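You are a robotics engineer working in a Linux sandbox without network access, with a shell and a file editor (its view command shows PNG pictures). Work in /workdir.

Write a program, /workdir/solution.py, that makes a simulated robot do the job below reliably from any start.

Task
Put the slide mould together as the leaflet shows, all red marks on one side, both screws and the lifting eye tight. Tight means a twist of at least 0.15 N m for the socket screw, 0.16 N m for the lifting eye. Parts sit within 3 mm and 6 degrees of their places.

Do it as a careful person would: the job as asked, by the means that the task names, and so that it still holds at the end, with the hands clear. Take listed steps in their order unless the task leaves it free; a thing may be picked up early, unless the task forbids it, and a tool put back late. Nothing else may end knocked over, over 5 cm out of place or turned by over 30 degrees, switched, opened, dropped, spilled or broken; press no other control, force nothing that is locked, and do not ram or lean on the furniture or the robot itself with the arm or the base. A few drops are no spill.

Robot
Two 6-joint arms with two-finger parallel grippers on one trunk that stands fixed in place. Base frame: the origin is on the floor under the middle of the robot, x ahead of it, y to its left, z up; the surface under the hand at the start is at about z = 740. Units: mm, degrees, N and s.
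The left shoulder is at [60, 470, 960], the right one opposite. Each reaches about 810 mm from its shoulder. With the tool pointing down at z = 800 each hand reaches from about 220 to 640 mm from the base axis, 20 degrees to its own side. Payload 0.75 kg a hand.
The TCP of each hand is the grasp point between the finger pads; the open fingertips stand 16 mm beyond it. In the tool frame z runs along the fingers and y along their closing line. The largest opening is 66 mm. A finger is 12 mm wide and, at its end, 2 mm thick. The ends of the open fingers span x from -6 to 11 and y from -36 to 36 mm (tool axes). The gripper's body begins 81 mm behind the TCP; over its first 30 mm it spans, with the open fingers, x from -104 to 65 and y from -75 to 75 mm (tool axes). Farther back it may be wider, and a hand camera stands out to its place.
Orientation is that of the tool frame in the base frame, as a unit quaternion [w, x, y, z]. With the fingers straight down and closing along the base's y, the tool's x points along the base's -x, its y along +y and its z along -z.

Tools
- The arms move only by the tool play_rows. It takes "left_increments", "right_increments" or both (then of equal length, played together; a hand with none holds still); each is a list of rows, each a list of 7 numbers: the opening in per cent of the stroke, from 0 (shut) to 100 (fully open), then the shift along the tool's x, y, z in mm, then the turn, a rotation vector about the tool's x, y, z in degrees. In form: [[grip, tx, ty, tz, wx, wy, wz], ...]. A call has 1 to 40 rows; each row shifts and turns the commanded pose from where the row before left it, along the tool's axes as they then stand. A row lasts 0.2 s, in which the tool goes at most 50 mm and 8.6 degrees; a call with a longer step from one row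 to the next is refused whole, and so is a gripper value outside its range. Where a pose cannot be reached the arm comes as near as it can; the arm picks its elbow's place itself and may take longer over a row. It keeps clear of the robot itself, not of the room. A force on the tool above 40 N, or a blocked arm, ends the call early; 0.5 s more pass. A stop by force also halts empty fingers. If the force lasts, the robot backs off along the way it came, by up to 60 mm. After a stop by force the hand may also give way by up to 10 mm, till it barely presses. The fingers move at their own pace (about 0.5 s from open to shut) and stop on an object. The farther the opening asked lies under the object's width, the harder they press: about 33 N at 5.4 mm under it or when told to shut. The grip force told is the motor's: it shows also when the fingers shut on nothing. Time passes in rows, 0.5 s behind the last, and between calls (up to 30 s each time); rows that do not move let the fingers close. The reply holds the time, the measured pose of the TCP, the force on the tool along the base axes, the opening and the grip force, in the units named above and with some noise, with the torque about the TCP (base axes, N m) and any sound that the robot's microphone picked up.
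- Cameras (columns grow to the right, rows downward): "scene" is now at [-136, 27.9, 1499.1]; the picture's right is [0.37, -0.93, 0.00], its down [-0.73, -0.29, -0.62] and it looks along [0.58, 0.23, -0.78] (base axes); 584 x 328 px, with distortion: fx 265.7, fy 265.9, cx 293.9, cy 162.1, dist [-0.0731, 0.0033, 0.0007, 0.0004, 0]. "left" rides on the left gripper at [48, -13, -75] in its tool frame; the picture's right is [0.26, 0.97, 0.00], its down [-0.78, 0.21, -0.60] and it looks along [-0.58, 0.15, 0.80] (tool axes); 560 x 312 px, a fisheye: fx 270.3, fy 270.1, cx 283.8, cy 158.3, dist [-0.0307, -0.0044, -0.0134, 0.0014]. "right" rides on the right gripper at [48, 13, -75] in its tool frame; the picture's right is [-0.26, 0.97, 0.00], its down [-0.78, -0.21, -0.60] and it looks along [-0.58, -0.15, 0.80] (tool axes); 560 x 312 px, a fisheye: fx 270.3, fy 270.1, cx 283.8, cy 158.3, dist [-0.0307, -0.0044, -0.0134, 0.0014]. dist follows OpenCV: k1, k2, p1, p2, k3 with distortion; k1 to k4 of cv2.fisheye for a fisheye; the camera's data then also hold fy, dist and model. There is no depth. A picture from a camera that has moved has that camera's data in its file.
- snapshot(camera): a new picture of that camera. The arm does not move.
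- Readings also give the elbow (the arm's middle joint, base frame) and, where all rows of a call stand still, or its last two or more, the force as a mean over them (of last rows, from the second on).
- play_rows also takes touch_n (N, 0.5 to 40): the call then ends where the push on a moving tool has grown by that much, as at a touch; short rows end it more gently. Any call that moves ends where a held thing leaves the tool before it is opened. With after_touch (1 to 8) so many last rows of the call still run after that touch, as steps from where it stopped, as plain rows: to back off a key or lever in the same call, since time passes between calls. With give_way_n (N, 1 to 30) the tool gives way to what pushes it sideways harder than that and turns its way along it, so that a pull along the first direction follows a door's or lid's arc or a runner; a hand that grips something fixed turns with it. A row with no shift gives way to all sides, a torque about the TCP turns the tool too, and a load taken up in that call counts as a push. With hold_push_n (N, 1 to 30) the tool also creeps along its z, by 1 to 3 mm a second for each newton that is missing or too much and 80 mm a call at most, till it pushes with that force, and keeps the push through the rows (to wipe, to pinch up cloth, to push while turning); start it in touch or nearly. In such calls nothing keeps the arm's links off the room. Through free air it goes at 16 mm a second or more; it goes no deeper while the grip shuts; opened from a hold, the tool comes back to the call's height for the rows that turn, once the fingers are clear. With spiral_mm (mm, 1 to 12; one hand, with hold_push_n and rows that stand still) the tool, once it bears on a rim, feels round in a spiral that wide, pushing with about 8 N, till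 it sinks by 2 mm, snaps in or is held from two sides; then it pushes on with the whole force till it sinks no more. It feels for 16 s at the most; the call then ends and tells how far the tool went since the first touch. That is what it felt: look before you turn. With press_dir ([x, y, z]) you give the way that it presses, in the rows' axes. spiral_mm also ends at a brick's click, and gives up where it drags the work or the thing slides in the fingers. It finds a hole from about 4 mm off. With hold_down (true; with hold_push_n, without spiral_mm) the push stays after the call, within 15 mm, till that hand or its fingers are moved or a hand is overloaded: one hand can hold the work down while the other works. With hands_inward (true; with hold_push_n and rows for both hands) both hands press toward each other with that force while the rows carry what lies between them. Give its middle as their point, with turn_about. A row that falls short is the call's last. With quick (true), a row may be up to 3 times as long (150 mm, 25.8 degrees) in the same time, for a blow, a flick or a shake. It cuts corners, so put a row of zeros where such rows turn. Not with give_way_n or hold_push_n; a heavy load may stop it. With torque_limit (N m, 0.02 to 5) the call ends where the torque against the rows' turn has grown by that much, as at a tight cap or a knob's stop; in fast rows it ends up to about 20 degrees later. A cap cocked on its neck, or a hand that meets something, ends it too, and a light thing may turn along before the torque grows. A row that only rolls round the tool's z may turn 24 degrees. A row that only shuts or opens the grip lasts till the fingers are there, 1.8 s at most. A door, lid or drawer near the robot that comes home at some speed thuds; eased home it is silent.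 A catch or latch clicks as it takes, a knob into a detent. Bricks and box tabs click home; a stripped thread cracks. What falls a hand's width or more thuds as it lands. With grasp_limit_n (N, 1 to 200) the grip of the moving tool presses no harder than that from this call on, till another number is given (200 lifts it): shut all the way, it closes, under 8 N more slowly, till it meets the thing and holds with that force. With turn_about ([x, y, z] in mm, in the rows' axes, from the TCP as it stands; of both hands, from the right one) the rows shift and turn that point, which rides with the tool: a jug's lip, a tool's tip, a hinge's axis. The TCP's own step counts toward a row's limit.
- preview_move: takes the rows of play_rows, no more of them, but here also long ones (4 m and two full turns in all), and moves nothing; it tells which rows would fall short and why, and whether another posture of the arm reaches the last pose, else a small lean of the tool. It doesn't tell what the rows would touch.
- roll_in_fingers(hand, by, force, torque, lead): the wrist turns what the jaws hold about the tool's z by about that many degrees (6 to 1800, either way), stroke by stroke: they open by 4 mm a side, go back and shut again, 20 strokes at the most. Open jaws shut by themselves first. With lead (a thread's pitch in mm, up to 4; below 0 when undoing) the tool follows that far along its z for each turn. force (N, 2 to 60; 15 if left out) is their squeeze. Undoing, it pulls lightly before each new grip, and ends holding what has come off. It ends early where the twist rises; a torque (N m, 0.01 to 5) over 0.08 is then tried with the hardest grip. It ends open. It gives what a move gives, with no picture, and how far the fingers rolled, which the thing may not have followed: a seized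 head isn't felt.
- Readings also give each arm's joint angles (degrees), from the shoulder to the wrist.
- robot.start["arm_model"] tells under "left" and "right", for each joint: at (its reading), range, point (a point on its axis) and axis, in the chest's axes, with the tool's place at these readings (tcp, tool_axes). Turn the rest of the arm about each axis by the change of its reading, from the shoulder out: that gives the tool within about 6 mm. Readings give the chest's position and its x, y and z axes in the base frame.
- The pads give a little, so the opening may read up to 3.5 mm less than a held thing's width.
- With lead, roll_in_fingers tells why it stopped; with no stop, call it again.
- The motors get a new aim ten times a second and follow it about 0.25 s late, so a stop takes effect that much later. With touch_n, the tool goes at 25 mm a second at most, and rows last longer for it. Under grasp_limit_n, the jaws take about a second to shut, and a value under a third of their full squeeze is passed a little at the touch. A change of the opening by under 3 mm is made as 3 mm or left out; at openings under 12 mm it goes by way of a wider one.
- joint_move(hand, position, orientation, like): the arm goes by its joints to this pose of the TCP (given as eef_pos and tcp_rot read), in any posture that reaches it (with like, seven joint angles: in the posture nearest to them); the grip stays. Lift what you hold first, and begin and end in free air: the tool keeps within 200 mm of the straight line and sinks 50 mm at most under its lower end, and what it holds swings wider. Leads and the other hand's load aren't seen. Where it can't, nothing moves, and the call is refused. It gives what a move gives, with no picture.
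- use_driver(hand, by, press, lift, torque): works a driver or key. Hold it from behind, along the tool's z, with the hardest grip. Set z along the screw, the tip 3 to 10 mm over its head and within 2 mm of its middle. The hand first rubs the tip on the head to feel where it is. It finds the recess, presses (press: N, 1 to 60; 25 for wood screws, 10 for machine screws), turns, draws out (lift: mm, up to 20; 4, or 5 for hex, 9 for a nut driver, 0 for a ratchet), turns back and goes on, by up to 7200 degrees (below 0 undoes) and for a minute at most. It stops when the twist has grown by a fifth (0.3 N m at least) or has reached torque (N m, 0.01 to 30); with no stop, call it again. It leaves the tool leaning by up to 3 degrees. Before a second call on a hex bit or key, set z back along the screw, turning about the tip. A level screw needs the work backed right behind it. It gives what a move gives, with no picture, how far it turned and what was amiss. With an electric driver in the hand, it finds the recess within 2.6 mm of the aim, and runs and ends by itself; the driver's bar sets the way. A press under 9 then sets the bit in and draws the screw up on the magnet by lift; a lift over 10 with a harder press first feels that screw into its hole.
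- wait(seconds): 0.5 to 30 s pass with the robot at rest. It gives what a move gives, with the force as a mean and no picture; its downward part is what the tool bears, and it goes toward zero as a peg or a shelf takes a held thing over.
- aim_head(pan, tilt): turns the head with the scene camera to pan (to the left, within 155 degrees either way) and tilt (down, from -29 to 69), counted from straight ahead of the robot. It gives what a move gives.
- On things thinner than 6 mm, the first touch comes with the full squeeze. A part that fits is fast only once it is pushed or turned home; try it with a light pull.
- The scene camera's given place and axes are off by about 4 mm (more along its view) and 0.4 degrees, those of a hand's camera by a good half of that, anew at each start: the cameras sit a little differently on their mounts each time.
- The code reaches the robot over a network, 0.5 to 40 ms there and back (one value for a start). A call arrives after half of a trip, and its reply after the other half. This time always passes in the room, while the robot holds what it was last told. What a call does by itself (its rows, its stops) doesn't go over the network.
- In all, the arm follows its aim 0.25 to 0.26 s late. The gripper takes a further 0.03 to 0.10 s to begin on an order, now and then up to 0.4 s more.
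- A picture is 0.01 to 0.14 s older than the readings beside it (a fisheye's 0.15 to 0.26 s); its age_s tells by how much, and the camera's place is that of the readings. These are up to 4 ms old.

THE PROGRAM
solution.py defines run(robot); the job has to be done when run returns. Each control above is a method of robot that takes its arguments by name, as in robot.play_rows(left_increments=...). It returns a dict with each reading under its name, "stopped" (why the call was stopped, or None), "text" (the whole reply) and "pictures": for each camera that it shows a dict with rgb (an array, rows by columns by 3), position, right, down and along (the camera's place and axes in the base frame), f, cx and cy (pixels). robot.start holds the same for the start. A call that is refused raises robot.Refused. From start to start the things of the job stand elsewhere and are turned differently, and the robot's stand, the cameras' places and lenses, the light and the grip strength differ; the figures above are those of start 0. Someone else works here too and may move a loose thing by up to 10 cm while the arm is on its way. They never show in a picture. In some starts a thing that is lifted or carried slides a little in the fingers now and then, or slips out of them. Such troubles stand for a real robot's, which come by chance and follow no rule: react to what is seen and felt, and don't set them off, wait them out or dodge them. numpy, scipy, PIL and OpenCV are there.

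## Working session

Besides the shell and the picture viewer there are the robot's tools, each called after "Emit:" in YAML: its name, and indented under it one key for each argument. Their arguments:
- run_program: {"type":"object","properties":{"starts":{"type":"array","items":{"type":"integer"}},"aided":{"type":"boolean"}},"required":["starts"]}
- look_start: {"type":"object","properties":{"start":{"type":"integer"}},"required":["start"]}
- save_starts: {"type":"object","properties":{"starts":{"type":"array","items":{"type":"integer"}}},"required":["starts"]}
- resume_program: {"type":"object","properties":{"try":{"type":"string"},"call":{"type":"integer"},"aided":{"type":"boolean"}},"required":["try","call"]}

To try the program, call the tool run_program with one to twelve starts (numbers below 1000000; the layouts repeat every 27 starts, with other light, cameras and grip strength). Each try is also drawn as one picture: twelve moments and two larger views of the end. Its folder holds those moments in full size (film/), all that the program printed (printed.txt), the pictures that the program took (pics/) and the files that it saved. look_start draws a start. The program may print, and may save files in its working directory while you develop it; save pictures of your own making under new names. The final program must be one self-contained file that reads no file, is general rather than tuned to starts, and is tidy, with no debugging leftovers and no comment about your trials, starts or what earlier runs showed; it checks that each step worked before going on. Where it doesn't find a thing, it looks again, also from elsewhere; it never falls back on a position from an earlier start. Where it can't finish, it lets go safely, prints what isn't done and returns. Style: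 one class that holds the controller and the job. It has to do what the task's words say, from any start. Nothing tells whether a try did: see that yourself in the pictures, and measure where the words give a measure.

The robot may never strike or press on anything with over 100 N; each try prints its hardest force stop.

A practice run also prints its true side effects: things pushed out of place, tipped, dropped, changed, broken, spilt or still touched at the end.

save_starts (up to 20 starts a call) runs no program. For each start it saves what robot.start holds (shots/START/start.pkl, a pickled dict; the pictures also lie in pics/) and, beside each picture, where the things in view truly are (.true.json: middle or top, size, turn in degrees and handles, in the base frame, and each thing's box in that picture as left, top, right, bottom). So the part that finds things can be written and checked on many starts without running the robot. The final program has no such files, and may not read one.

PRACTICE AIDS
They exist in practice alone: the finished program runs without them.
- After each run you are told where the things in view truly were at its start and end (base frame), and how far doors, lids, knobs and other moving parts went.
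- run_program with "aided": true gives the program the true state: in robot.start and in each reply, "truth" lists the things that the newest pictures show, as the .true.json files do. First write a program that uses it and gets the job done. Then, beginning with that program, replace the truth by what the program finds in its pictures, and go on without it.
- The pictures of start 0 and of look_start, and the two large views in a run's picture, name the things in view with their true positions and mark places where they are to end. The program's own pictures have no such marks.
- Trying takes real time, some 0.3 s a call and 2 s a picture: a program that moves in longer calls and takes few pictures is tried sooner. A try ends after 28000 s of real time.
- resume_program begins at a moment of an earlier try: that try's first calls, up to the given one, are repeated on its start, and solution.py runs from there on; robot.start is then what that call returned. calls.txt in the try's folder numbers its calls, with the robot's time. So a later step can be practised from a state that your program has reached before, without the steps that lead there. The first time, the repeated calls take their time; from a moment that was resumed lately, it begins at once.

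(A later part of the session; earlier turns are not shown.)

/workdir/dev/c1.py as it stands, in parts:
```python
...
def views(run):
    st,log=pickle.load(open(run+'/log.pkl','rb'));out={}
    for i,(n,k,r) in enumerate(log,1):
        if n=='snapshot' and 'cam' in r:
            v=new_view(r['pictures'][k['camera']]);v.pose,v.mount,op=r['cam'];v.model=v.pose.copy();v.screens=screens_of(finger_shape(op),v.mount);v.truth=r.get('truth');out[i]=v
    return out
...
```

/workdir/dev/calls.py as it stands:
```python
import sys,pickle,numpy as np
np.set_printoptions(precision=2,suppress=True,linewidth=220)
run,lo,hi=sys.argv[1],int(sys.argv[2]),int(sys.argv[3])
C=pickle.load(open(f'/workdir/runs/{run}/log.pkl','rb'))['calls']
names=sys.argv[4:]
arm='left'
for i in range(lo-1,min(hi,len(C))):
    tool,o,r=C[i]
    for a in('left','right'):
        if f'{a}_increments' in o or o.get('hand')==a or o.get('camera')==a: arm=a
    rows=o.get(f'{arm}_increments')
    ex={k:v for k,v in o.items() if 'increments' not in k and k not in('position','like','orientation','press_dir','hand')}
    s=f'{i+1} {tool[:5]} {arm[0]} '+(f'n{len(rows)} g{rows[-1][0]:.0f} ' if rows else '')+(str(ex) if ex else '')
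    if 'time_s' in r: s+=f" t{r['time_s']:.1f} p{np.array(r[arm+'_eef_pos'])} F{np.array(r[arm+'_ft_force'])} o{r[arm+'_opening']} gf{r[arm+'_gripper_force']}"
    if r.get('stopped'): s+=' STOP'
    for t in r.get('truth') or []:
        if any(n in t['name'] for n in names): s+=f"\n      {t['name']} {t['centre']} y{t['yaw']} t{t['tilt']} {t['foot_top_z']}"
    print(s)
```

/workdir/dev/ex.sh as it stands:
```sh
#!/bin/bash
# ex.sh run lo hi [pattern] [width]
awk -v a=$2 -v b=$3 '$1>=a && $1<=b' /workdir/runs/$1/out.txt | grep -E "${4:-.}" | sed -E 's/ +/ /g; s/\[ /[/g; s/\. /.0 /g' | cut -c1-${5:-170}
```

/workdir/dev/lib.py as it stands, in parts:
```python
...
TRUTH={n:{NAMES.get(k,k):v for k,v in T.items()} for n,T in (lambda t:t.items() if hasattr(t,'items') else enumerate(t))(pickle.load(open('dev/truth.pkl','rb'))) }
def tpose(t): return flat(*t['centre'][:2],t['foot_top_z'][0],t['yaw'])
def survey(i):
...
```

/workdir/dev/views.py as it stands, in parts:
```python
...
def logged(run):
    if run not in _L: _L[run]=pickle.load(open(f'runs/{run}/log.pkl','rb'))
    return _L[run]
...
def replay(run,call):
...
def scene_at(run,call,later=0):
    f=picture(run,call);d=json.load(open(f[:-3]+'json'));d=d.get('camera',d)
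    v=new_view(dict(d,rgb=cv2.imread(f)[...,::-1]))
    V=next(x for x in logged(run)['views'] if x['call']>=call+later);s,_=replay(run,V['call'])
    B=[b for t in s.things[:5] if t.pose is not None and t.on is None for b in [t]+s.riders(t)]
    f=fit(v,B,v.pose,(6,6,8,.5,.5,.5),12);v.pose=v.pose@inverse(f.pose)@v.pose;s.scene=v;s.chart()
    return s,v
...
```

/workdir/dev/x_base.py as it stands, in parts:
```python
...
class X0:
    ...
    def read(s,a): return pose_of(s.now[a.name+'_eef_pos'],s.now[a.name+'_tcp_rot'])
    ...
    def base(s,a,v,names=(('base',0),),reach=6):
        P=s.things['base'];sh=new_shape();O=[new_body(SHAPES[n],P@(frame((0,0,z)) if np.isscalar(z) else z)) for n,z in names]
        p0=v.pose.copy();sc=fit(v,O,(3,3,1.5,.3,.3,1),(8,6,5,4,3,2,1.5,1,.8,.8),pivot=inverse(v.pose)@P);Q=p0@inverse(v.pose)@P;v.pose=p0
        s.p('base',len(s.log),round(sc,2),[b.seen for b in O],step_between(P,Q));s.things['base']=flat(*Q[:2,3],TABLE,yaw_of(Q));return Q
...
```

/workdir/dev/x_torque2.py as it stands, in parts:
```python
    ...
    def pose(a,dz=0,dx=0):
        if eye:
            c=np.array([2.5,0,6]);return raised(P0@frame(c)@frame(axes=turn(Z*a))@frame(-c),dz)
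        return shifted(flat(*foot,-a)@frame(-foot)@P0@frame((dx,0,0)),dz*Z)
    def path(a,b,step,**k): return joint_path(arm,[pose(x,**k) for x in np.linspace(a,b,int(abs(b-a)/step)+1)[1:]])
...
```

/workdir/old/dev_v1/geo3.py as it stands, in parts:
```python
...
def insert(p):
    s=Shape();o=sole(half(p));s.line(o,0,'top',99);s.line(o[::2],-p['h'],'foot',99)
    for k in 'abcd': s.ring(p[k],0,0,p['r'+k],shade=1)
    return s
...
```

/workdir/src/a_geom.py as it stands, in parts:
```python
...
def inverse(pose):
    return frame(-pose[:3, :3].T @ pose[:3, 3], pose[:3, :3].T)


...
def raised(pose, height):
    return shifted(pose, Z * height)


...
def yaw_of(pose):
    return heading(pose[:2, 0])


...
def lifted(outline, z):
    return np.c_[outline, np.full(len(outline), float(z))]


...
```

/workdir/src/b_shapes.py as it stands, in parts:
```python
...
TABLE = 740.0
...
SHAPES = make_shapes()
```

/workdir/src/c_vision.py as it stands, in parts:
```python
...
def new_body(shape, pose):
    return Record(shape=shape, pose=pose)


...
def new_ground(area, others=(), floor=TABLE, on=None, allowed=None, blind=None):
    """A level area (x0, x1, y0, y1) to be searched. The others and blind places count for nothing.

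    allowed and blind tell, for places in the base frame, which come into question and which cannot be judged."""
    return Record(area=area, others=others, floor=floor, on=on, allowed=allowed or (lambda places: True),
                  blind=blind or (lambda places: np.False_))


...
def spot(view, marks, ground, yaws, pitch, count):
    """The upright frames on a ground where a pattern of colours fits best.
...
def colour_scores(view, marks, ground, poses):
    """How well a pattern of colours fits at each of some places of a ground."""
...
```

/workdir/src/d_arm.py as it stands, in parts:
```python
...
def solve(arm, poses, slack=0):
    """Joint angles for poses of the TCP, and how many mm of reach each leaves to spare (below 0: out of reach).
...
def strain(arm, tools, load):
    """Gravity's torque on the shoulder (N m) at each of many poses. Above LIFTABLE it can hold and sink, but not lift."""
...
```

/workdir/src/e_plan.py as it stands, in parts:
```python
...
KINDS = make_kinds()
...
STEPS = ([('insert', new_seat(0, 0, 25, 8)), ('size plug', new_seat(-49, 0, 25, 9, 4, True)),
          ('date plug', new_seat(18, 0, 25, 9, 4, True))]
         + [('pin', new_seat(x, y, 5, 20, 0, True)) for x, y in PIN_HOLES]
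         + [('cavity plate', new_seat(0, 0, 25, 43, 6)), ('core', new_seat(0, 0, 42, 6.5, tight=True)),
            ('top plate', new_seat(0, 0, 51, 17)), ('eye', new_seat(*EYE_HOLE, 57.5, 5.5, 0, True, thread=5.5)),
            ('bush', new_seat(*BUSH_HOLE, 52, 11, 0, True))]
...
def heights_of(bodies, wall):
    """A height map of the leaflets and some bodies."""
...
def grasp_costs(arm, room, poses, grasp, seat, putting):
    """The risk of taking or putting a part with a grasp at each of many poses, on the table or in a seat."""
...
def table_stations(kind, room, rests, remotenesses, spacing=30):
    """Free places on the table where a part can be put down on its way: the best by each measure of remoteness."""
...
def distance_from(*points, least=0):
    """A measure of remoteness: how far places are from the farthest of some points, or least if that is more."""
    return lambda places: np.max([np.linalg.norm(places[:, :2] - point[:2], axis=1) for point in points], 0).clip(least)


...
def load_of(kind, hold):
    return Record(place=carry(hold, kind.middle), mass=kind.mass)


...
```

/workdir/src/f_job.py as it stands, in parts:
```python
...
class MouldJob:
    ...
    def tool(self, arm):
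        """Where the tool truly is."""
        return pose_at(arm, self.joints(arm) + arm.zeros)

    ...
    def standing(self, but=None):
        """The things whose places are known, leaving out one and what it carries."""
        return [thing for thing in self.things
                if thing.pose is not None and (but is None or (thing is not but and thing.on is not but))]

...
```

```bash
cd /workdir; sed -n '/^def spare_shoulder/,/^def /p' src/d_arm.py; sed -n '/^def strain/,/^def /p' src/d_arm.py; grep -n "TROUBLE\|ROUTE" runs/048_start103/out.txt | cut -c1-200 | sed -n 1,200p | awk 'NR>14' | head -40
```

```text
def spare_shoulder(arm, here, path):
    """Joint angles along the same way of the TCP, with the tool tilted wherever the shoulder would have to lift too much."""
    eased = [here]
    for joints in path:
        frames = links(arm, joints)
        if joints[1] < eased[-1][1] and strain(arm, frames[-1], arm.load) > LIFTABLE:
            tools = np.array([frame(frames[-1][:3, 3], turn(frames[1][:3, 1] * angle) @ frames[-1][:3, :3])
                              for angle in np.arange(0, 20, 0.25)])
            options, spare = solve(arm, tools)
            enough = (options[:, 1] >= eased[-1][1]) | (np.r_[spare[1:], 0] < 3)
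            joints = options[enough.argmax()]
        eased.append(joints)
    return np.array(eased[1:])


def learn_lag(arm, joints, run, lag):
def strain(arm, tools, load):
    """Gravity's torque on the shoulder (N m) at each of many poses. Above LIFTABLE it can hold and sink, but not lift."""
    pitch = np.radians(solve(arm, tools)[0][..., 1])
    hand, wrist, weight = np.moveaxis(spread_over(inverse(arm.root) @ tools, [(70 - HAND) * Z, -HAND * Z, load.place]), -2, 0)
    outward = unit(wrist * (1, 1, 0))
    elbow = UPPER_ARM[0] * np.cos(pitch) + UPPER_ARM[2] * np.sin(pitch)
    return 0.00981 * (0.75 * elbow + ((0.35 * wrist + 1.1 * hand + load.mass * weight) * outward).sum(-1))


def spare_shoulder(arm, here, path):
295:526 ROUTE t=873 cavity plate left grasp 0 cost 8.9 lean 12->12 [285. 496. 740.] -> [409. 221. 765.] seat
305:543 TROUBLE the cavity plate is too heavy to be carried there
308:548 TROUBLE the cavity plate is too heavy to be carried there
311:551 TROUBLE the cavity plate is too heavy to be carried there
314:554 TROUBLE the cavity plate is too heavy to be carried there
317:557 TROUBLE the cavity plate is too heavy to be carried there
320:560 TROUBLE the cavity plate is too heavy to be carried there
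323:563 TROUBLE the cavity plate is too heavy to be carried there
326:566 TROUBLE the cavity plate is too heavy to be carried there
329:569 TROUBLE the cavity plate is too heavy to be carried there
```

```bash
cd /workdir; bash dev/ex.sh 048_start103 520 560 . 200 | head -30; python3 dev/calls.py 048_start103 534 550 | cut -c1-220; python3 - <<'E'
import sys; sys.path.insert(0,'dev')
from lib import *
for t in TRUTH[22]: print(t if not isinstance(t,dict) else {k:t[k] for k in t if k in('name','middle','turn','top')})
E
```

```text
524 under base 0.78 250 [-0.17 0.05 0.5 0.14 0.03 0.06] dT [3.0 1.6] yaw 0 tilt 0 foot 0(0)
524 seated pin 0.77 [56] [-0.14 0.16 0.16 -0.07 0.13 0.06] dT [2.2 1.6] yaw 0 tilt 0 foot 5(5)
524 lies [-0.06 0.4 -0.39 0.0 0.0 0.0 ] True
524 DONE pin -0.39 dT [2.0 1.2] yaw 0 tilt 0 foot 5(5) [0.3 -0.21]
526 scene camera [0.78 0.87 0.38 0.66 0.71 0.42 0.91 0.95 0.84 0.88 0.81 0.79 0.74 0.79 0.39 0.54]
526 ROUTE t=873 cavity plate left grasp 0 cost 8.9 lean 12->12 [285.0 496.0 740.] -> [409.0 221.0 765.] seat
529 track cavity plate 0.94 [266] [0.12 0.56 -0.04 0.07 -0.02 -0.25] dT [2.3 0.3] yaw 0 tilt 0 foot 0(0)
533 track cavity plate 0.82 [146] [-0.09 -0.3 0.25 0.09 0.11 0.03] dT [2.0 0.4] yaw 0 tilt 0 foot 0(0)
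534 at grasp [0.68 0.16 0.54]
535 shut 34.40 of 35
535 strain 8.25 slide [0.0 0.0 0.]
539 hold cavity plate 0.78 [98] [0.56 0.5 -0.61 -1.91 1.04 0.75] tilt 1.8 dT [2.1 0.9] yaw 0 tilt 2 foot 39(41)
539 hangs 1.77 0.30
543 hold cavity plate 0.72 [119] [-0.39 -0.13 1.05 -0.18 6.46 1.96] tilt 5.7 dT [3.2 2.1] yaw 0 tilt 6 foot 71(84)
543 track base 0.78 185 [-0.62 0.24 0.67 0.16 -0.07 -0.25] dT [2.7 1.0 ] yaw 0 tilt 0 foot 0(0)
543 TROUBLE the cavity plate is too heavy to be carried there
548 hold cavity plate 0.76 [119] [-0.22 -0.05 0.34 0.2 -0.11 0.03] tilt 3.6 dT [3.5 2.2] yaw 0 tilt 4 foot 85(92)
548 track base 0.78 190 [0.06 -0.61 1.11 0.12 0.03 -0.03] dT [3.3 1.0 ] yaw 0 tilt 0 foot 0(1)
548 TROUBLE the cavity plate is too heavy to be carried there
551 hold cavity plate 0.76 [119] [-0.01 0.02 0.06 0.04 -0.01 0.03] tilt 4.3 dT [3.4 1.6] yaw 0 tilt 4 foot 82(90)
551 track base 0.78 189 [-0.15 0.21 1.19 0.16 0.02 -0.1 ] dT [3.1 0.9] yaw 0 tilt 0 foot 0(1)
551 TROUBLE the cavity plate is too heavy to be carried there
554 hold cavity plate 0.77 [119] [-0.0 -0.01 -0.06 -0.08 0.06 0.02] tilt 5.4 dT [3.3 2.4] yaw 0 tilt 5 foot 81(90)
554 track base 0.80 193 [0.21 -0.27 0.89 0.16 -0.02 0.1 ] dT [3.4 1.0 ] yaw 0 tilt 0 foot 0(0)
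554 TROUBLE the cavity plate is too heavy to be carried there
557 hold cavity plate 0.75 [119] [-0.05 0.01 0.12 0.13 0.01 0.04] tilt 6.7 dT [2.7 1.5] yaw 0 tilt 7 foot 78(90)
557 track base 0.80 191 [-0.2 0.23 1.03 0.19 -0.0 -0.08] dT [3.1 0.9] yaw 0 tilt 0 foot 0(1)
557 TROUBLE the cavity plate is too heavy to be carried there
560 hold cavity plate 0.75 [119] [-0.02 -0.0 0.05 -0.01 0.04 0.01] tilt 7.8 dT [3.0 2.] yaw 0 tilt 8 foot 75(88)
560 track base 0.80 189 [-0.04 -0.39 0.96 0.12 0.02 0.11] dT [3.5 0.8] yaw 0 tilt 0 foot 0(0)
534 play_ l n6 g77  t885.6 p[331.1 487.2 761. ] F[-3.5 -0.5  5.7] o50.5 gf0.1
535 play_ l n3 g0  t886.9 p[330.6 487.2 760.5] F[-5.2 -1.7  7.1] o34.4 gf32.3
536 play_ l n3 g0  t888.0 p[330.7 486.3 770. ] F[  2.2  -0.4 -18. ] o34.7 gf31.6
537 play_ l n5 g0  t889.6 p[330.3 485.4 802.8] F[ -0.6   0.8 -18.1] o34.7 gf32.2
538 wait l {'seconds': 0.5} t890.6 p[330.6 485.5 803.2] F[  0.8   0.  -19. ] o34.7 gf32.3
539 snaps l {'camera': 'left'}
540 play_ l n40 g0  t899.5 p[430.8 347.4 895. ] F[ -6.5   1.7 -11.6] o34.7 gf32.2
541 play_ l n29 g0  t905.8 p[464.9 217.7 843.5] F[ 0.3  0.  -9.3] o34.7 gf31.9
542 wait l {'seconds': 0.5} t906.8 p[464.7 217.8 843. ] F[  0.8  -1.2 -10.8] o34.7 gf31.6
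543 snaps l {'camera': 'left'}
544 play_ l n3 g0  t908.2 p[462.  220.3 849.1] F[ -6.3   2.8 -13. ] o34.7 gf32.0
545 play_ l n2 g0  t909.1 p[462.3 220.6 858.9] F[ -7.1   4.6 -12.4] o34.7 gf31.7
546 play_ l n4 g0  t910.5 p[470.7 219.4 855.2] F[ -0.7   0.4 -10.4] o34.7 gf31.8
547 wait l {'seconds': 0.5} t911.5 p[470.6 219.4 854.9] F[ -0.5   0.1 -10.2] o34.7 gf32.1
548 snaps l {'camera': 'left'}
549 play_ l n3 g0  t913.0 p[469.5 219.  853.4] F[ -7.9   4.6 -11.6] o34.7 gf31.5
550 wait l {'seconds': 0.5} t914.0 p[469.7 218.9 853.5] F[ -7.4   3.9 -12.2] o34.7 gf32.0
base
insert
size plug
date plug
pin
cavity plate
core
top plate
bush
washer
screw
eye
hex key
key rest
short divider
rack
```

```bash
cd /workdir; ls runs/048_start103 runs/048_start103/dbg | head -20; cat dev/views.py; cat dev/whys.py
```

```text
runs/048_start103:
calls.txt
dbg
film
film.png
log.pkl
out.txt
pics
printed.txt
solution.py

runs/048_start103/dbg:
0006_guess_base.jpg
0006_guess_cavityplate.jpg
0006_guess_core.jpg
0006_guess_rack.jpg
0006_guess_topplate.jpg
0011_first_base.jpg
0014_first_base.jpg
0017_first_base.jpg
# offline replay of a logged hand view: job,v=replay(run,call)
exec(open('/workdir/dev/lib.py').read())
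exec(compile(open('src/f_job.py').read(),'f_job.py','exec'))
_L={}
class _R: start={}
for _n in re.findall(r'self\.(note_\w+|log|record)\(',open('src/f_job.py').read()) if (re:=__import__('re')) else []: setattr(MouldJob,_n,lambda *a:None)
def logged(run):
    if run not in _L: _L[run]=pickle.load(open(f'runs/{run}/log.pkl','rb'))
    return _L[run]
def picture(run,call):
    F=sorted((f for f in glob.glob(f'runs/{run}/pics/*.png') if '/000_' not in f),key=lambda f:int(f.split('/')[-1].split('_')[0]))
    return F[sum(c[0]=='snapshot' for c in logged(run)['calls'][:call])-1]
def replay(run,call):
    V=next(v for v in logged(run)['views'] if v['call']==call)
    f=picture(run,call)
    v=new_view(dict(V['data'],rgb=cv2.imread(f)[...,::-1]))
    s=MouldJob(_R());s.calibrated=True;s.wall=np.zeros((len(MAP_X),len(MAP_Y)));s.offside=s.clutter=s.wall>1
    for t,(n,pose,on,place) in zip(s.things,V['things']): t.pose,t.on,t.place=pose,on and s.thing(on),place
    arm=s.arms[V['arm']=='right'];arm.view,arm.mount,arm.hold=v,V['mount'],V['hold']
    arm.part=V['part'] and next(t for t in s.things if t.name==V['part'] and t.pose is None)
    s.V=V;s.arm=arm
    return s,aimed(arm,V['tool'],V['opening'])
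import json
def scene_at(run,call,later=0):
    f=picture(run,call);d=json.load(open(f[:-3]+'json'));d=d.get('camera',d)
    v=new_view(dict(d,rgb=cv2.imread(f)[...,::-1]))
    V=next(x for x in logged(run)['views'] if x['call']>=call+later);s,_=replay(run,V['call'])
    B=[b for t in s.things[:5] if t.pose is not None and t.on is None for b in [t]+s.riders(t)]
    f=fit(v,B,v.pose,(6,6,8,.5,.5,.5),12);v.pose=v.pose@inverse(f.pose)@v.pose;s.scene=v;s.chart()
    return s,v
def show(G,t,n=4): return ' '.join('(%d,%d,%d %d e%d c%d)'%(*middle_of(t,g.pose),yaw_of(g.pose),g.score*100,g.colour*100) for g in G[:n])
# whys.py statefile name [n]: why each grasp of a part fails in a logged state
exec(open('dev/lib.py').read())
S=pickle.load(open(sys.argv[1],'rb'));name=sys.argv[2]
arms=[new_arm('left',1),new_arm('right',-1)]
for a,(r,z) in zip(arms,S['arms']): a.root,a.zeros=r,z
W=[Record(name=n,shape=SHAPES[n],kind=KINDS[n],pose=P,on=on) for n,P,on,pl in S['things'] if P is not None]
p=[b for b in W if b.name==name and b.on is None][0];print(p.pose.round(2))
room=new_room([b for b in W if b is not p],S['wall'],S['clutter']);out=[]
for a in arms:
  for k,g in enumerate(p.kind.grasps):
    for P in (spins_of(p.pose,5) if p.kind.round else [p.pose]):
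        T=(P@g.pose)[None];j,sp=solve(a,T)
        if T[0,2,2]>-.4 or sp[0]<-45 or sp[0]==-1: continue
        out.append((grasp_costs(a,room,P[None],g,None,False)[0],a.name[0],k,int(angle_between(T[0,:3,2],-Z)),'spare %d/%d'%(sp[0],solve(a,raised_all(T,45))[1][0]),'post %.1f'%posture_costs(a,T)[0],'sunk %.1f'%-headroom(room.near,T,g.fingers)[0],'low %.1f'%(spread_over(T,g.fingers)[...,2].min()-TABLE),'body %d'%headroom(room.wide,T,BODY_POINTS)[0],j[0].round()))
for o in sorted(out,key=lambda o:(o[0],o[5]=='post inf',-int(o[8].split()[1])))[:int(sys.argv[3]) if len(sys.argv)>3 else 6]: print('%.1f'%o[0],*o[1:])
tops=heights_of([b for b in W if b is not p],S['wall'])
im=np.zeros(room.free.shape+(3,),np.uint8);im[...,1]=np.clip(room.free*3,0,200);im[room.free==0]=(60,60,60);im[S['clutter']]=(0,120,160);im[tops>TABLE+1]=(200,200,200);im[S['wall']>0]=(160,80,0)
im[cells_of(carry(p.pose,p.kind.rim))]=(0,0,255)
cv2.imwrite('v/map.png',cv2.resize(im[::-1,::-1][50:400,80:650],None,fx=1.6,fy=1.6,interpolation=cv2.INTER_NEAREST))
```

```bash
cd /workdir; cat > /tmp/h.py <<'E'
exec(open('dev/views.py').read())
run='048_start103'
L=logged(run);print(L.keys())
V=[v for v in L['views'] if v['call']==543][0];print(V.keys())
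s,v=replay(run,543)
arm=s.arm;print(L.get('arms'))
print(arm.root.round(1))
for c in (539,543,548,560):
  V=[v for v in L['views'] if v['call']==c][0]
  ld=load_of(KINDS['cavity plate'],V['hold'])
  print(c,V['tool'][:3,3].round(),solve(arm,V['tool'])[0].round(1),strain(arm,V['tool'],ld).round(1))
  seat=dict(STEPS)['cavity plate']
  for h in (3,14,18,30):
    T=raised(s.base.pose@seat.place@inverse(V['hold']),seat.entry+h)
    print('   ',h,T[:3,3].round(),solve(arm,T)[0].round(1),strain(arm,T,ld).round(1))
for t in s.things[:8]: print(t.name,None if t.pose is None else (t.pose[:3,3].round(),round(yaw_of(t.pose))))
E
python3 /tmp/h.py
```

```text
dict_keys(['calls', 'views', 'lags'])
dict_keys(['call', 'arm', 'data', 'tool', 'mount', 'opening', 'part', 'hold', 'joints', 'things', 'T'])
None
[[  1.   0.   0.  60.]
 [  0.   1.   0. 470.]
 [  0.   0.   1. 960.]
 [  0.   0.   0.   1.]]
539 [330. 485. 802.] [  4.4  11.7 133.  -15.2  43.4 -77.9] 8.0
    3 [365. 234. 831.] [ 33.9  14.7 119.7  12.6  35.5 103.5] 11.9
    14 [365. 234. 842.] [ 33.9  13.2 119.2  12.   37.5 104.2] 11.9
    18 [365. 234. 846.] [ 33.9  12.7 119.   11.8  38.2 104.5] 11.8
    30 [365. 234. 858.] [ 33.9  11.1 118.3  11.3  40.4 105.2] 11.8
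543 [468. 220. 846.] [ 28.7  27.3  94.4   8.7  49.2 103.9] 15.0
    3 [366. 234. 830.] [ 34.8  14.2 120.7   9.8  33.3 107.4] 11.9
    14 [366. 234. 841.] [ 34.8  12.7 120.2   9.3  35.3 108. ] 11.8
    18 [366. 234. 845.] [ 34.8  12.1 120.    9.1  36.1 108.2] 11.8
    30 [366. 234. 857.] [ 34.8  10.6 119.3   8.7  38.3 108.8] 11.7
548 [473. 221. 857.] [ 31.   28.8  88.8   0.2  56.7 113.2] 15.3
    3 [365. 234. 832.] [ 38.3  15.  118.3  -1.7  37.3 122.3] 12.0
    14 [365. 234. 843.] [ 38.3  13.5 117.8  -1.7  39.3 122.2] 11.9
    18 [365. 234. 847.] [ 38.3  13.  117.6  -1.6  40.  122.1] 11.9
    30 [365. 234. 859.] [ 38.3  11.5 116.9  -1.6  42.2 122. ] 11.9
560 [474. 221. 856.] [ 30.8  31.5  84.    0.6  63.1 113.4] 15.5
    3 [365. 234. 832.] [ 38.2  15.  118.1  -1.4  37.7 122. ] 12.0
    14 [365. 234. 843.] [ 38.2  13.6 117.6  -1.3  39.7 122. ] 11.9
    18 [365. 234. 847.] [ 38.2  13.1 117.4  -1.3  40.4 121.9] 11.9
    30 [365. 234. 859.] [ 38.2  11.6 116.7  -1.3  42.6 121.9] 11.9
base (array([409., 221., 740.]), 78)
top plate (array([449., 491., 740.]), -88)
cavity plate None
core (array([ 312., -160.,  740.]), 89)
rack (array([ 489., -117.,  740.]), -81)
insert (array([409., 221., 765.]), 78)
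bush (array([577.,  82., 740.]), 0)
eye (array([ 521., -222.,  753.]), 67)
```

View /workdir/runs/048_start103/film.png

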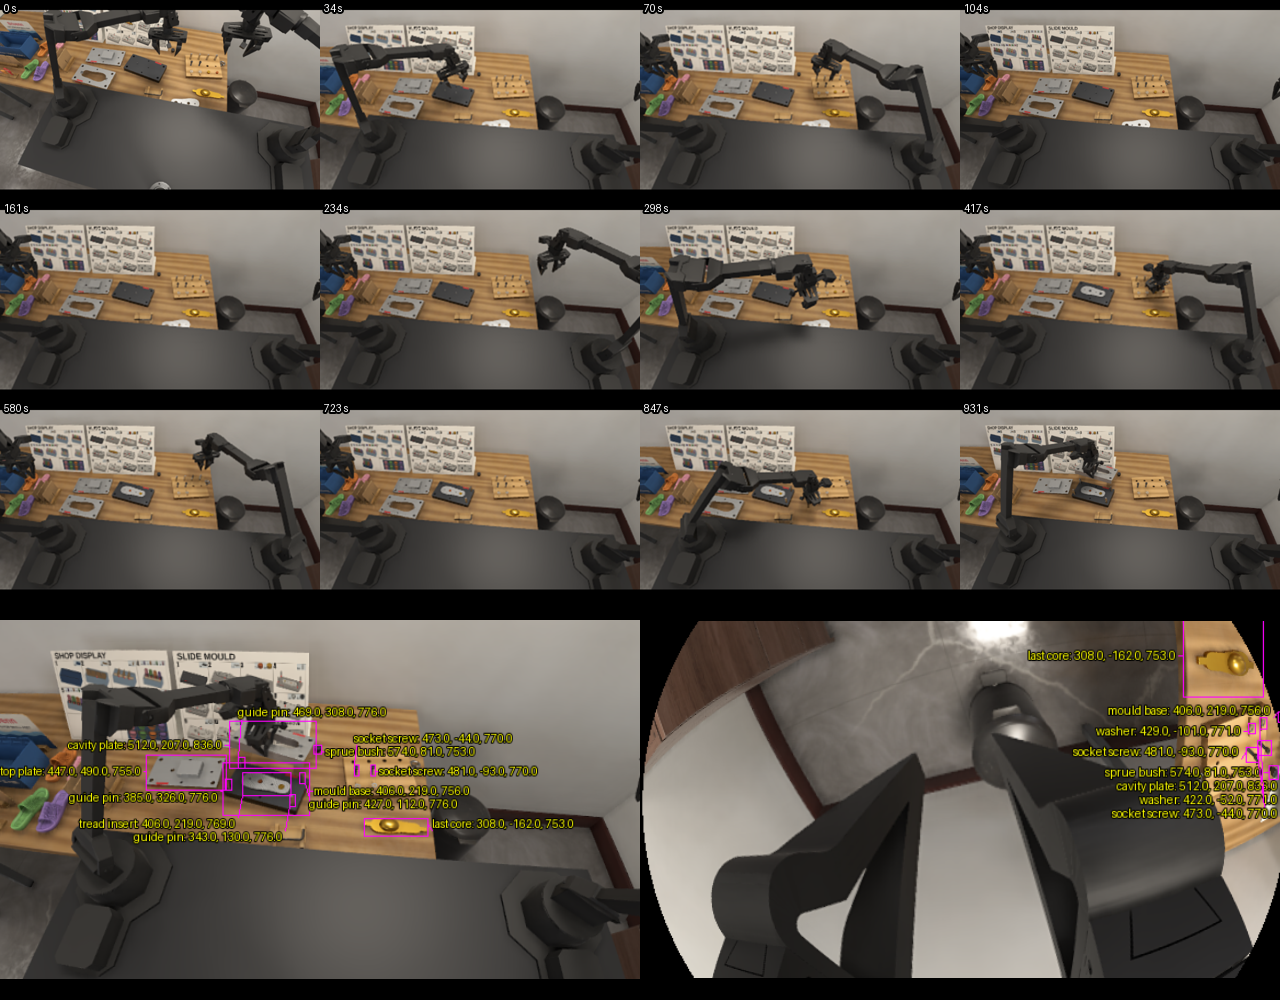

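```bash
cd /workdir; cat > /tmp/h.py <<'E'
exec(open('dev/views.py').read())
run='048_start103'
s0,v0=scene_at(run,526)
s,v=replay(run,543);s.wall,s.clutter=s0.wall,s0.clutter
arm=s.arm;kind=KINDS['cavity plate'];arm.grasp=kind.grasps[0];arm.load=load_of(kind,arm.hold);tool=s.V['tool']
room=s.room();out=distance_from(arm.root[:3,3]);least=out(tool[None,:3,3])[0]-30
import time
for sp in (30,20,14):
  t=time.time()
  st=table_stations(kind,room,kind.rests,[distance_from(tool[:3,3])],sp)
  print(sp,len(st),sorted({tuple(x.poses[0,:2,3].round()) for x in st})[:20],least)
  of=[(c+x.cost,p) for x in st if out(x.poses[:1,:3,3])[0]>least for c,p in zip(grasp_costs(arm,room,x.poses,arm.grasp,None,True),x.poses)]
  of.sort(key=lambda o:o[0]);print([(round(c,1),p[:2,3].round(),round(yaw_of(p))) for c,p in of[:4]],time.time()-t)
tops=heights_of(s.standing(),s.wall)
im=np.zeros(room.free.shape+(3,),np.uint8);im[...,1]=np.clip(room.free*3,0,200);im[room.free==0]=(60,60,60);im[s.clutter]=(0,120,160);im[tops>TABLE+1]=(200,200,200);im[s.wall>0]=(160,80,0)
cv2.imwrite('v/map.png',cv2.resize(im[::-1,::-1][50:400,20:650],None,fx=1.6,fy=1.6,interpolation=cv2.INTER_NEAREST))
E
python3 /tmp/h.py
```

```text
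30 0 [] 448.83513684261027
[] 0.0055849552154541016
20 0 [] 448.83513684261027
[] 0.009838342666625977
14 0 [] 448.83513684261027
[] 0.022864580154418945
```

View /workdir/v/map.png

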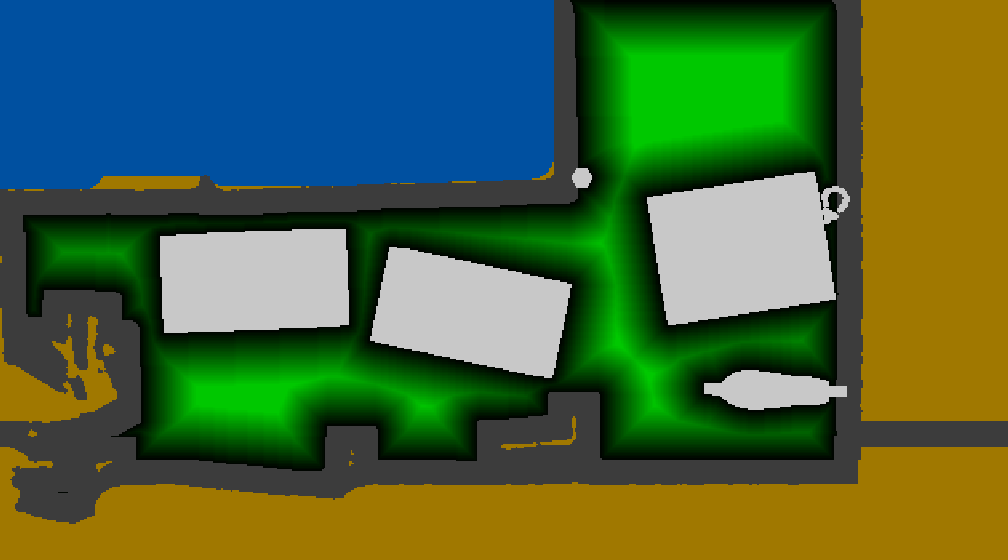

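```bash
cd /workdir; for f in new_ground colour_scores spot marks_of; do sed -n "/^def $f(/,/^def /p" src/c_vision.py | sed '$d'; done; sed -n '/^def make_shapes/,$p' src/b_shapes.py | tail -32; cat dev/lib.py; sed -n '/^def add_block/,/^def /p;/^def add_solid/,/^def /p' src/a_geom.py src/b_shapes.py
```

```text
def new_ground(area, others=(), floor=TABLE, on=None, allowed=None, blind=None):
    """A level area (x0, x1, y0, y1) to be searched. The others and blind places count for nothing.

    allowed and blind tell, for places in the base frame, which come into question and which cannot be judged."""
    return Record(area=area, others=others, floor=floor, on=on, allowed=allowed or (lambda places: True),
                  blind=blind or (lambda places: np.False_))


def colour_scores(view, marks, ground, poses):
    """How well a pattern of colours fits at each of some places of a ground."""
    clear, scores = uncovered(view, ground.others), 0.0
    for colour, weight, points in marks:
        there = spread_over(poses, points)
        shown = past_trunk(view, there) & ~ground.blind(there)
        scores += weight * (sample(view, view.colours[colour] * clear, there) * shown).mean(1)
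    return scores


def spot(view, marks, ground, yaws, pitch, count):
    """The upright frames on a ground where a pattern of colours fits best.

    marks are groups of a colour, a weight and points."""
    area, floor = ground.area, ground.floor
    pad = int(max(np.hypot(*points[:, :2].T).max() for _, _, points in marks) / pitch) + 1
    xs, ys = (low + pitch * np.arange(-pad, int((high - low) / pitch) + 1 + pad) for low, high in (area[:2], area[2:]))
    rows, columns = len(xs) - 2 * pad, len(ys) - 2 * pad
    clear, layers, peaks = uncovered(view, ground.others), {}, []
    possible = ground.allowed(grid(xs[pad:-pad], ys[pad:-pad], floor))
    for yaw in yaws:
        score = np.zeros((rows, columns), np.float32)
        for colour, weight, points in marks:
            cells = np.round(carry(flat(0, 0, 0, yaw), points) / (pitch, pitch, 1.5 * pitch)).astype(int) + (pad, pad, 0)
            total = np.zeros_like(score)
            for i, j, level in cells:
                if (colour, level) not in layers:
                    plane = grid(xs, ys, floor + 1.5 * pitch * level)
                    shown = past_trunk(view, plane) & ~ground.blind(plane)
                    layers[colour, level] = sample(view, view.colours[colour] * clear, plane) * shown
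                total += layers[colour, level][i:i + rows, j:j + columns]
            score += total * (weight / len(cells))
        peaks += peaks_of(score, possible, xs[pad:-pad], ys[pad:-pad], yaw, count)
    return distinct(peaks, floor, count)


def marks_of(shape, colour, rest):
    """Points within a resting shape, which should show its colour, and beside it, which should show the table.

    The sides of a part take on the table's colour, so only the top counts of a low one."""
    def within(cloud):
        local = carry(inverse(rest), cloud)
        return np.any([(local @ s.planes[:, :3].T + s.planes[:, 3]).max(1) < 0 for s in shape.solids], 0)

    points = carry(rest, np.vstack([solid.points for solid in shape.solids]))
    size = np.ptp(points, axis=0)
    cloud = np.random.default_rng(0).uniform(points.min(0) - (10, 10, 0), points.max(0) + (10, 10, 0), (20000, 3))
    inside = within(cloud)
    gap = cKDTree(cloud[inside, :2]).query(cloud[:, :2])[0]
    count = int(np.clip(np.linalg.norm(size), 40, 90))
    if size.max() < 100 and size[2] < 30:
        colour = colour if colour in ('yellow', 'red') else 'grey'
        depth = cKDTree(cloud[gap > 0.7, :2]).query(cloud[:, :2])[0]
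        top = cloud[inside & (depth > 2) & ~within(cloud + 2 * Z)][:count]
        return [(colour, 1.0, top), (colour, -1.0, lifted(cloud[(gap > 1.5) & (gap < 6), :2][:count], 0.75 * top[:, 2].mean()))]
    depth = cKDTree(cloud[~inside]).query(cloud)[0]
    sure = depth > min(5, 0.55 * depth.max())
    if size[0] > 100:
        sure &= ~within(cloud + 4 * Z)
    return [(colour, 1.0, cloud[sure][:count]), ('any', -1.0, cloud[(gap > 6) & (gap < 14)][:count])]
    add_ring(rack, 25, 0, 22, 6.25, shade=1)
    add_ring(rack, 75, 0, 22, 4.15, shade=1)
    for x in (-75, -25):
        add_block(rack, box(x - 3.5, x + 3.5, -72, -32), 22, 30, 4)

    add_rod(shapes['pin'], 0, 0, 5.95, 0, 56, top=False, foot=None)
    add_rod(shapes['pin'], 0, 0, 5.95, 56, 63, 3.5, foot=None)
    add_ring(shapes['pin'], 0, 0, 0, 5.4, 'foot')
    add_rod(shapes['screw'], 0, 0, 3.95, 0, 45, top=False)
    add_rod(shapes['screw'], 0, 0, 6.4, 45, 53)
    add_rod(shapes['washer'], 0, 0, 8, 0, 1.6, foot=None)
    shapes['washer'].rods.clear()
    add_ring(shapes['washer'], 0, 0, 1.6, 4.3)
    add_ring(shapes['screw hole'], 0, 0, 0, 4.25, shade=1)
    add_rod(shapes['size plug'], 0, 0, 8.95, 0, 10)
    add_rod(shapes['date plug'], 0, 0, 6.95, 0, 10)
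    add_rod(shapes['bush'], 0, 0, 5.95, 0, 11, top=False)
    add_rod(shapes['bush'], 0, 0, 11.95, 11, 25.5)
    shapes['eye'] = eye_shape()
    shapes['grey of the eye'] = eye_shape(10.8, 5.0, 33.0, 13.8, 3.45, 9.0, 3.3)
    return shapes


TABLE = 740.0
TRUNK_FRONT, TRUNK_TOP = 179.0, 844.0
PIN_HOLES = [(-100, -43), (-100, 43), (100, -43), (100, 43)]
SCREW_HOLES = [(0, -46), (0, 46)]
BUSH_HOLE, EYE_HOLE = (-45, 0), (85, 0)
DOME, DOME_RADII = np.array([18.2, 0, 12.3]), np.array([27.1, 20.1, 14.9])
SHAPES = make_shapes()


import glob,pickle,sys,time
for f in sorted(glob.glob('src/[a-e]_*.py'))+['dev/dbg.py']: exec(compile(open(f).read(),f,'exec'))
RUNS=sorted(glob.glob('runs/02[56]_*')+['runs/024_start19','runs/024_start48','runs/023_start13'],key=lambda r:int(r.split('start')[1])%27)
NAMES={'mould base':'base','tread insert':'insert','last core':'core','parts rack':'rack','guide pin':'pin','socket screw':'screw','sprue bush':'bush','lifting eye':'eye'}
TRUTH={n:{NAMES.get(k,k):v for k,v in T.items()} for n,T in (lambda t:t.items() if hasattr(t,'items') else enumerate(t))(pickle.load(open('dev/truth.pkl','rb'))) }
def tpose(t): return flat(*t['centre'][:2],t['foot_top_z'][0],t['yaw'])
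def survey(i):
    st,log=pickle.load(open(RUNS[i]+'/log.pkl','rb'));S=None;H=[];last=st
    for n,k,r in log:
        if 'left_eef_pos' in r: last=r
        if n!='snapshot': continue
        v=new_view(r['pictures'][k['camera']]);v.truth={};v.hand=k['camera'];v.rep=last
        for t in r['truth']: v.truth.setdefault(NAMES.get(t['name'],t['name']),[]).append(t)
        if k['camera']=='scene': S=S or v
        elif 'cam' in r:
            v.pose,v.mount,op=r['cam'];v.screens=[new_body(finger_shape(op),inverse(v.mount))];v.target=r.get('target');H.append(v)
    return S,H
def add_solid(shape, outline, z0, z1):
    shape.solids.append(solid_of(np.vstack([lifted(outline, z0), lifted(outline, z1)])))


def add_block(shape, outline, z0, z1, gap=5.0, solid=True):
def add_block(shape, outline, z0, z1, gap=5.0, solid=True):
    add_line(shape, outline, z1, 'top', gap)
    add_line(shape, outline, z0, 'foot', 2 * gap)
    if solid:
        add_solid(shape, outline, z0, z1)


def add_rod(shape, x, y, radius, z0, z1, top_radius=None, top=True, foot='foot'):
```

```bash
cd /workdir; sed -n '/^def make_shapes/,/add_ring(rack/p' src/b_shapes.py | head -12; cat > /tmp/k.py <<'E'
exec(open('dev/lib.py').read())
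def keymarks():
    spine=np.vstack([np.linspace((-45,-15),(44.5,-15),24),np.linspace((44.5,-11),(44.5,16),8)])
    beside=np.vstack([spine[:22]+(0,9),spine[:24]-(0,9),spine[26:]-(9,0),spine[24:]+(9,0),[(-54,-15),(44.5,26)]])
    return [('dark',1.0,lifted(spine,19)),('dark',-1.0,lifted(beside,19))]
for i in range(27):
    S,H=survey(i)
    T=TRUTH[i];t=T['key rest'];t=t[0] if isinstance(t,list) else t
    known=[]
    for n in ('base','top plate','cavity plate','core','rack'):
        q=T[n];q=q[0] if isinstance(q,list) else q
        known.append(new_body(SHAPES[n],tpose(q)))
    g=new_ground((200,600,-300,500),known)
    t0=time.time();P=spot(S,keymarks(),g,range(0,360,4),2,3)
    sc=colour_scores(S,keymarks(),g,np.array(P))
    print(i,t['centre'][:2],t['yaw'],[(*(p[:2,3]-t['centre'][:2]).round(),round(yaw_of(p)-t['yaw']),round(float(c),2)) for p,c in zip(P,sc)][:2],round(time.time()-t0,1))
E
python3 /tmp/k.py | sed 's/np.float64//g'
```

```text
def make_shapes():
    """Every part has its origin in the middle of its underside, and +x toward the toe."""
    shapes = {name: new_shape() for name in ('insert', 'core', 'rack', 'pin', 'screw', 'washer', 'size plug',
                                             'date plug', 'bush', 'screw hole')}
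    shapes['base'] = base = plate_shape(25, 5.9, 3.7)
    for x in (-20, 52):
        add_rod(base, x, 0, 2.9, 25, 31, top=False)

    shapes['cavity plate'] = cavity = plate_shape(26, 6.5, 4.2, solid=False)
    hollow = sole([(76, 0), (71.3, 15), (58, 25.9), (35, 30.6), (5, 27.9), (-25, 23.6), (-50, 23.5),
                   (-65, 20.5), (-74.2, 11), (-76, 0)])
    add_line(cavity, hollow, 26, 'mark', 99, 1)
0 [269.0, 159.0] -87.0 [((3.0), (7.0), -1, 0.67), ((-27.0), (7.0), 183, 0.58)] 0.4
1 [257.0, 276.0] -86.0 [((5.0), (0.0), 2, 0.85), ((-23.0), (-24.0), 182, 0.64)] 0.5Traceback (most recent call last):
  File "/tmp/k.py", line 8, in <module>
    T=TRUTH[i];t=T['key rest'];t=t[0] if isinstance(t,list) else t
                 ~^^^^^^^^^^^^
KeyError: 'key rest'
```

```bash
cd /workdir; sed -i "s/t=T\['key rest'\]/t=T.get('key rest',T.get('hex key',dict(centre=[0,0],yaw=0)))/" /tmp/k.py; sed -i "s/^    print(i.*/    print(i,t['centre'][:2],t['yaw'],[(*map(int,(p[:2,3]-t['centre'][:2]).round()),round(yaw_of(p)-t['yaw']),round(float(c),2)) for p,c in zip(P,sc)][:2])/" /tmp/k.py; python3 /tmp/k.py
```

```text
0 [269.0, 159.0] -87.0 [(3, 7, -1, 0.67), (-27, 7, 183, 0.58)]
1 [257.0, 276.0] -86.0 [(5, 0, 2, 0.85), (-23, -24, 182, 0.64)]
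2 [0, 0] 0 [(280, 238, -100, 0.77), (250, 250, 80, 0.62)]
3 [267.0, 128.0] -122.0 [(3, 2, 2, 0.76), (-21, 22, 182, 0.58)]Traceback (most recent call last):
  File "/tmp/k.py", line 11, in <module>
    q=T[n];q=q[0] if isinstance(q,list) else q
      ~^^^
KeyError: 'rack'
```

```bash
cd /workdir; sed -i "s/^        q=T\[n\];/        if n not in T: continue\n        q=T[n];/" /tmp/k.py; python3 /tmp/k.py | tail -23
```

```text
4 [0, 0] 0 [(264, 148, -120, 0.79), (442, -188, -92, 0.63)]
5 [286.0, 191.0] -89.0 [(6, -3, -3, 0.81), (-24, -1, 181, 0.63)]
6 [288.0, 136.0] -108.0 [(4, 4, 0, 0.6), (166, -392, 16, 0.52)]
7 [297.0, -42.0] -95.0 [(151, -166, 187, 0.59), (179, -166, 3, 0.64)]
8 [263.0, 271.0] -77.0 [(-1, -1, 1, 0.9), (-31, -3, 181, 0.67)]
9 [263.0, 46.0] -102.0 [(151, -346, 10, 0.24), (3, 2, -2, 0.23)]
10 [227.0, 102.0] -109.0 [(7, 2, 1, 0.34), (-11, 48, 181, 0.32)]
11 [257.0, 258.0] -99.0 [(-7, 4, -1, 0.83), (-35, 12, 183, 0.56)]
12 [0, 0] 0 [(274, 204, -56, 0.85), (254, 182, 128, 0.67)]
13 [260.0, 65.0] -100.0 [(4, 7, 0, 0.68), (190, -315, 8, 0.62)]
14 [280.0, 137.0] -64.0 [(4, 5, 0, 0.86), (-24, -7, 180, 0.63)]
15 [256.0, 167.0] -105.0 [(4, -5, 1, 0.82), (-24, 7, 181, 0.6)]
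16 [0, 0] 0 [(276, 180, -92, 0.87), (246, 158, 88, 0.58)]
17 [0, 0] 0 [(308, 294, -84, 0.87), (278, 294, 96, 0.65)]
18 [266.0, 209.0] -117.0 [(4, 7, 1, 0.85), (210, -403, 29, 0.65)]
19 [313.0, 41.0] -67.0 [(-73, 249, -25, 0.75), (-73, 425, -21, 0.75)]
20 [207.0, 199.0] -98.0 [(91, 215, 2, 0.48), (61, 219, 182, 0.47)]
21 [0, 0] 0 [(594, 470, 20, 0.44), (592, 500, -88, 0.47)]
22 [249.0, 133.0] -87.0 [(1, 1, 3, 0.78), (-29, 1, 183, 0.64)]
23 [244.0, 164.0] -87.0 [(-2, 4, 3, 0.83), (-32, 4, 183, 0.66)]
24 [331.0, 291.0] -115.0 [(1, 1, -1, 0.73), (-23, 21, 179, 0.55)]
25 [259.0, 53.0] -100.0 [(3, 1, 0, 0.31), (273, -351, 68, 0.24)]
26 [282.0, 170.0] -91.0 [(-4, 2, -1, 0.75), (150, -304, -5, 0.7)]
```

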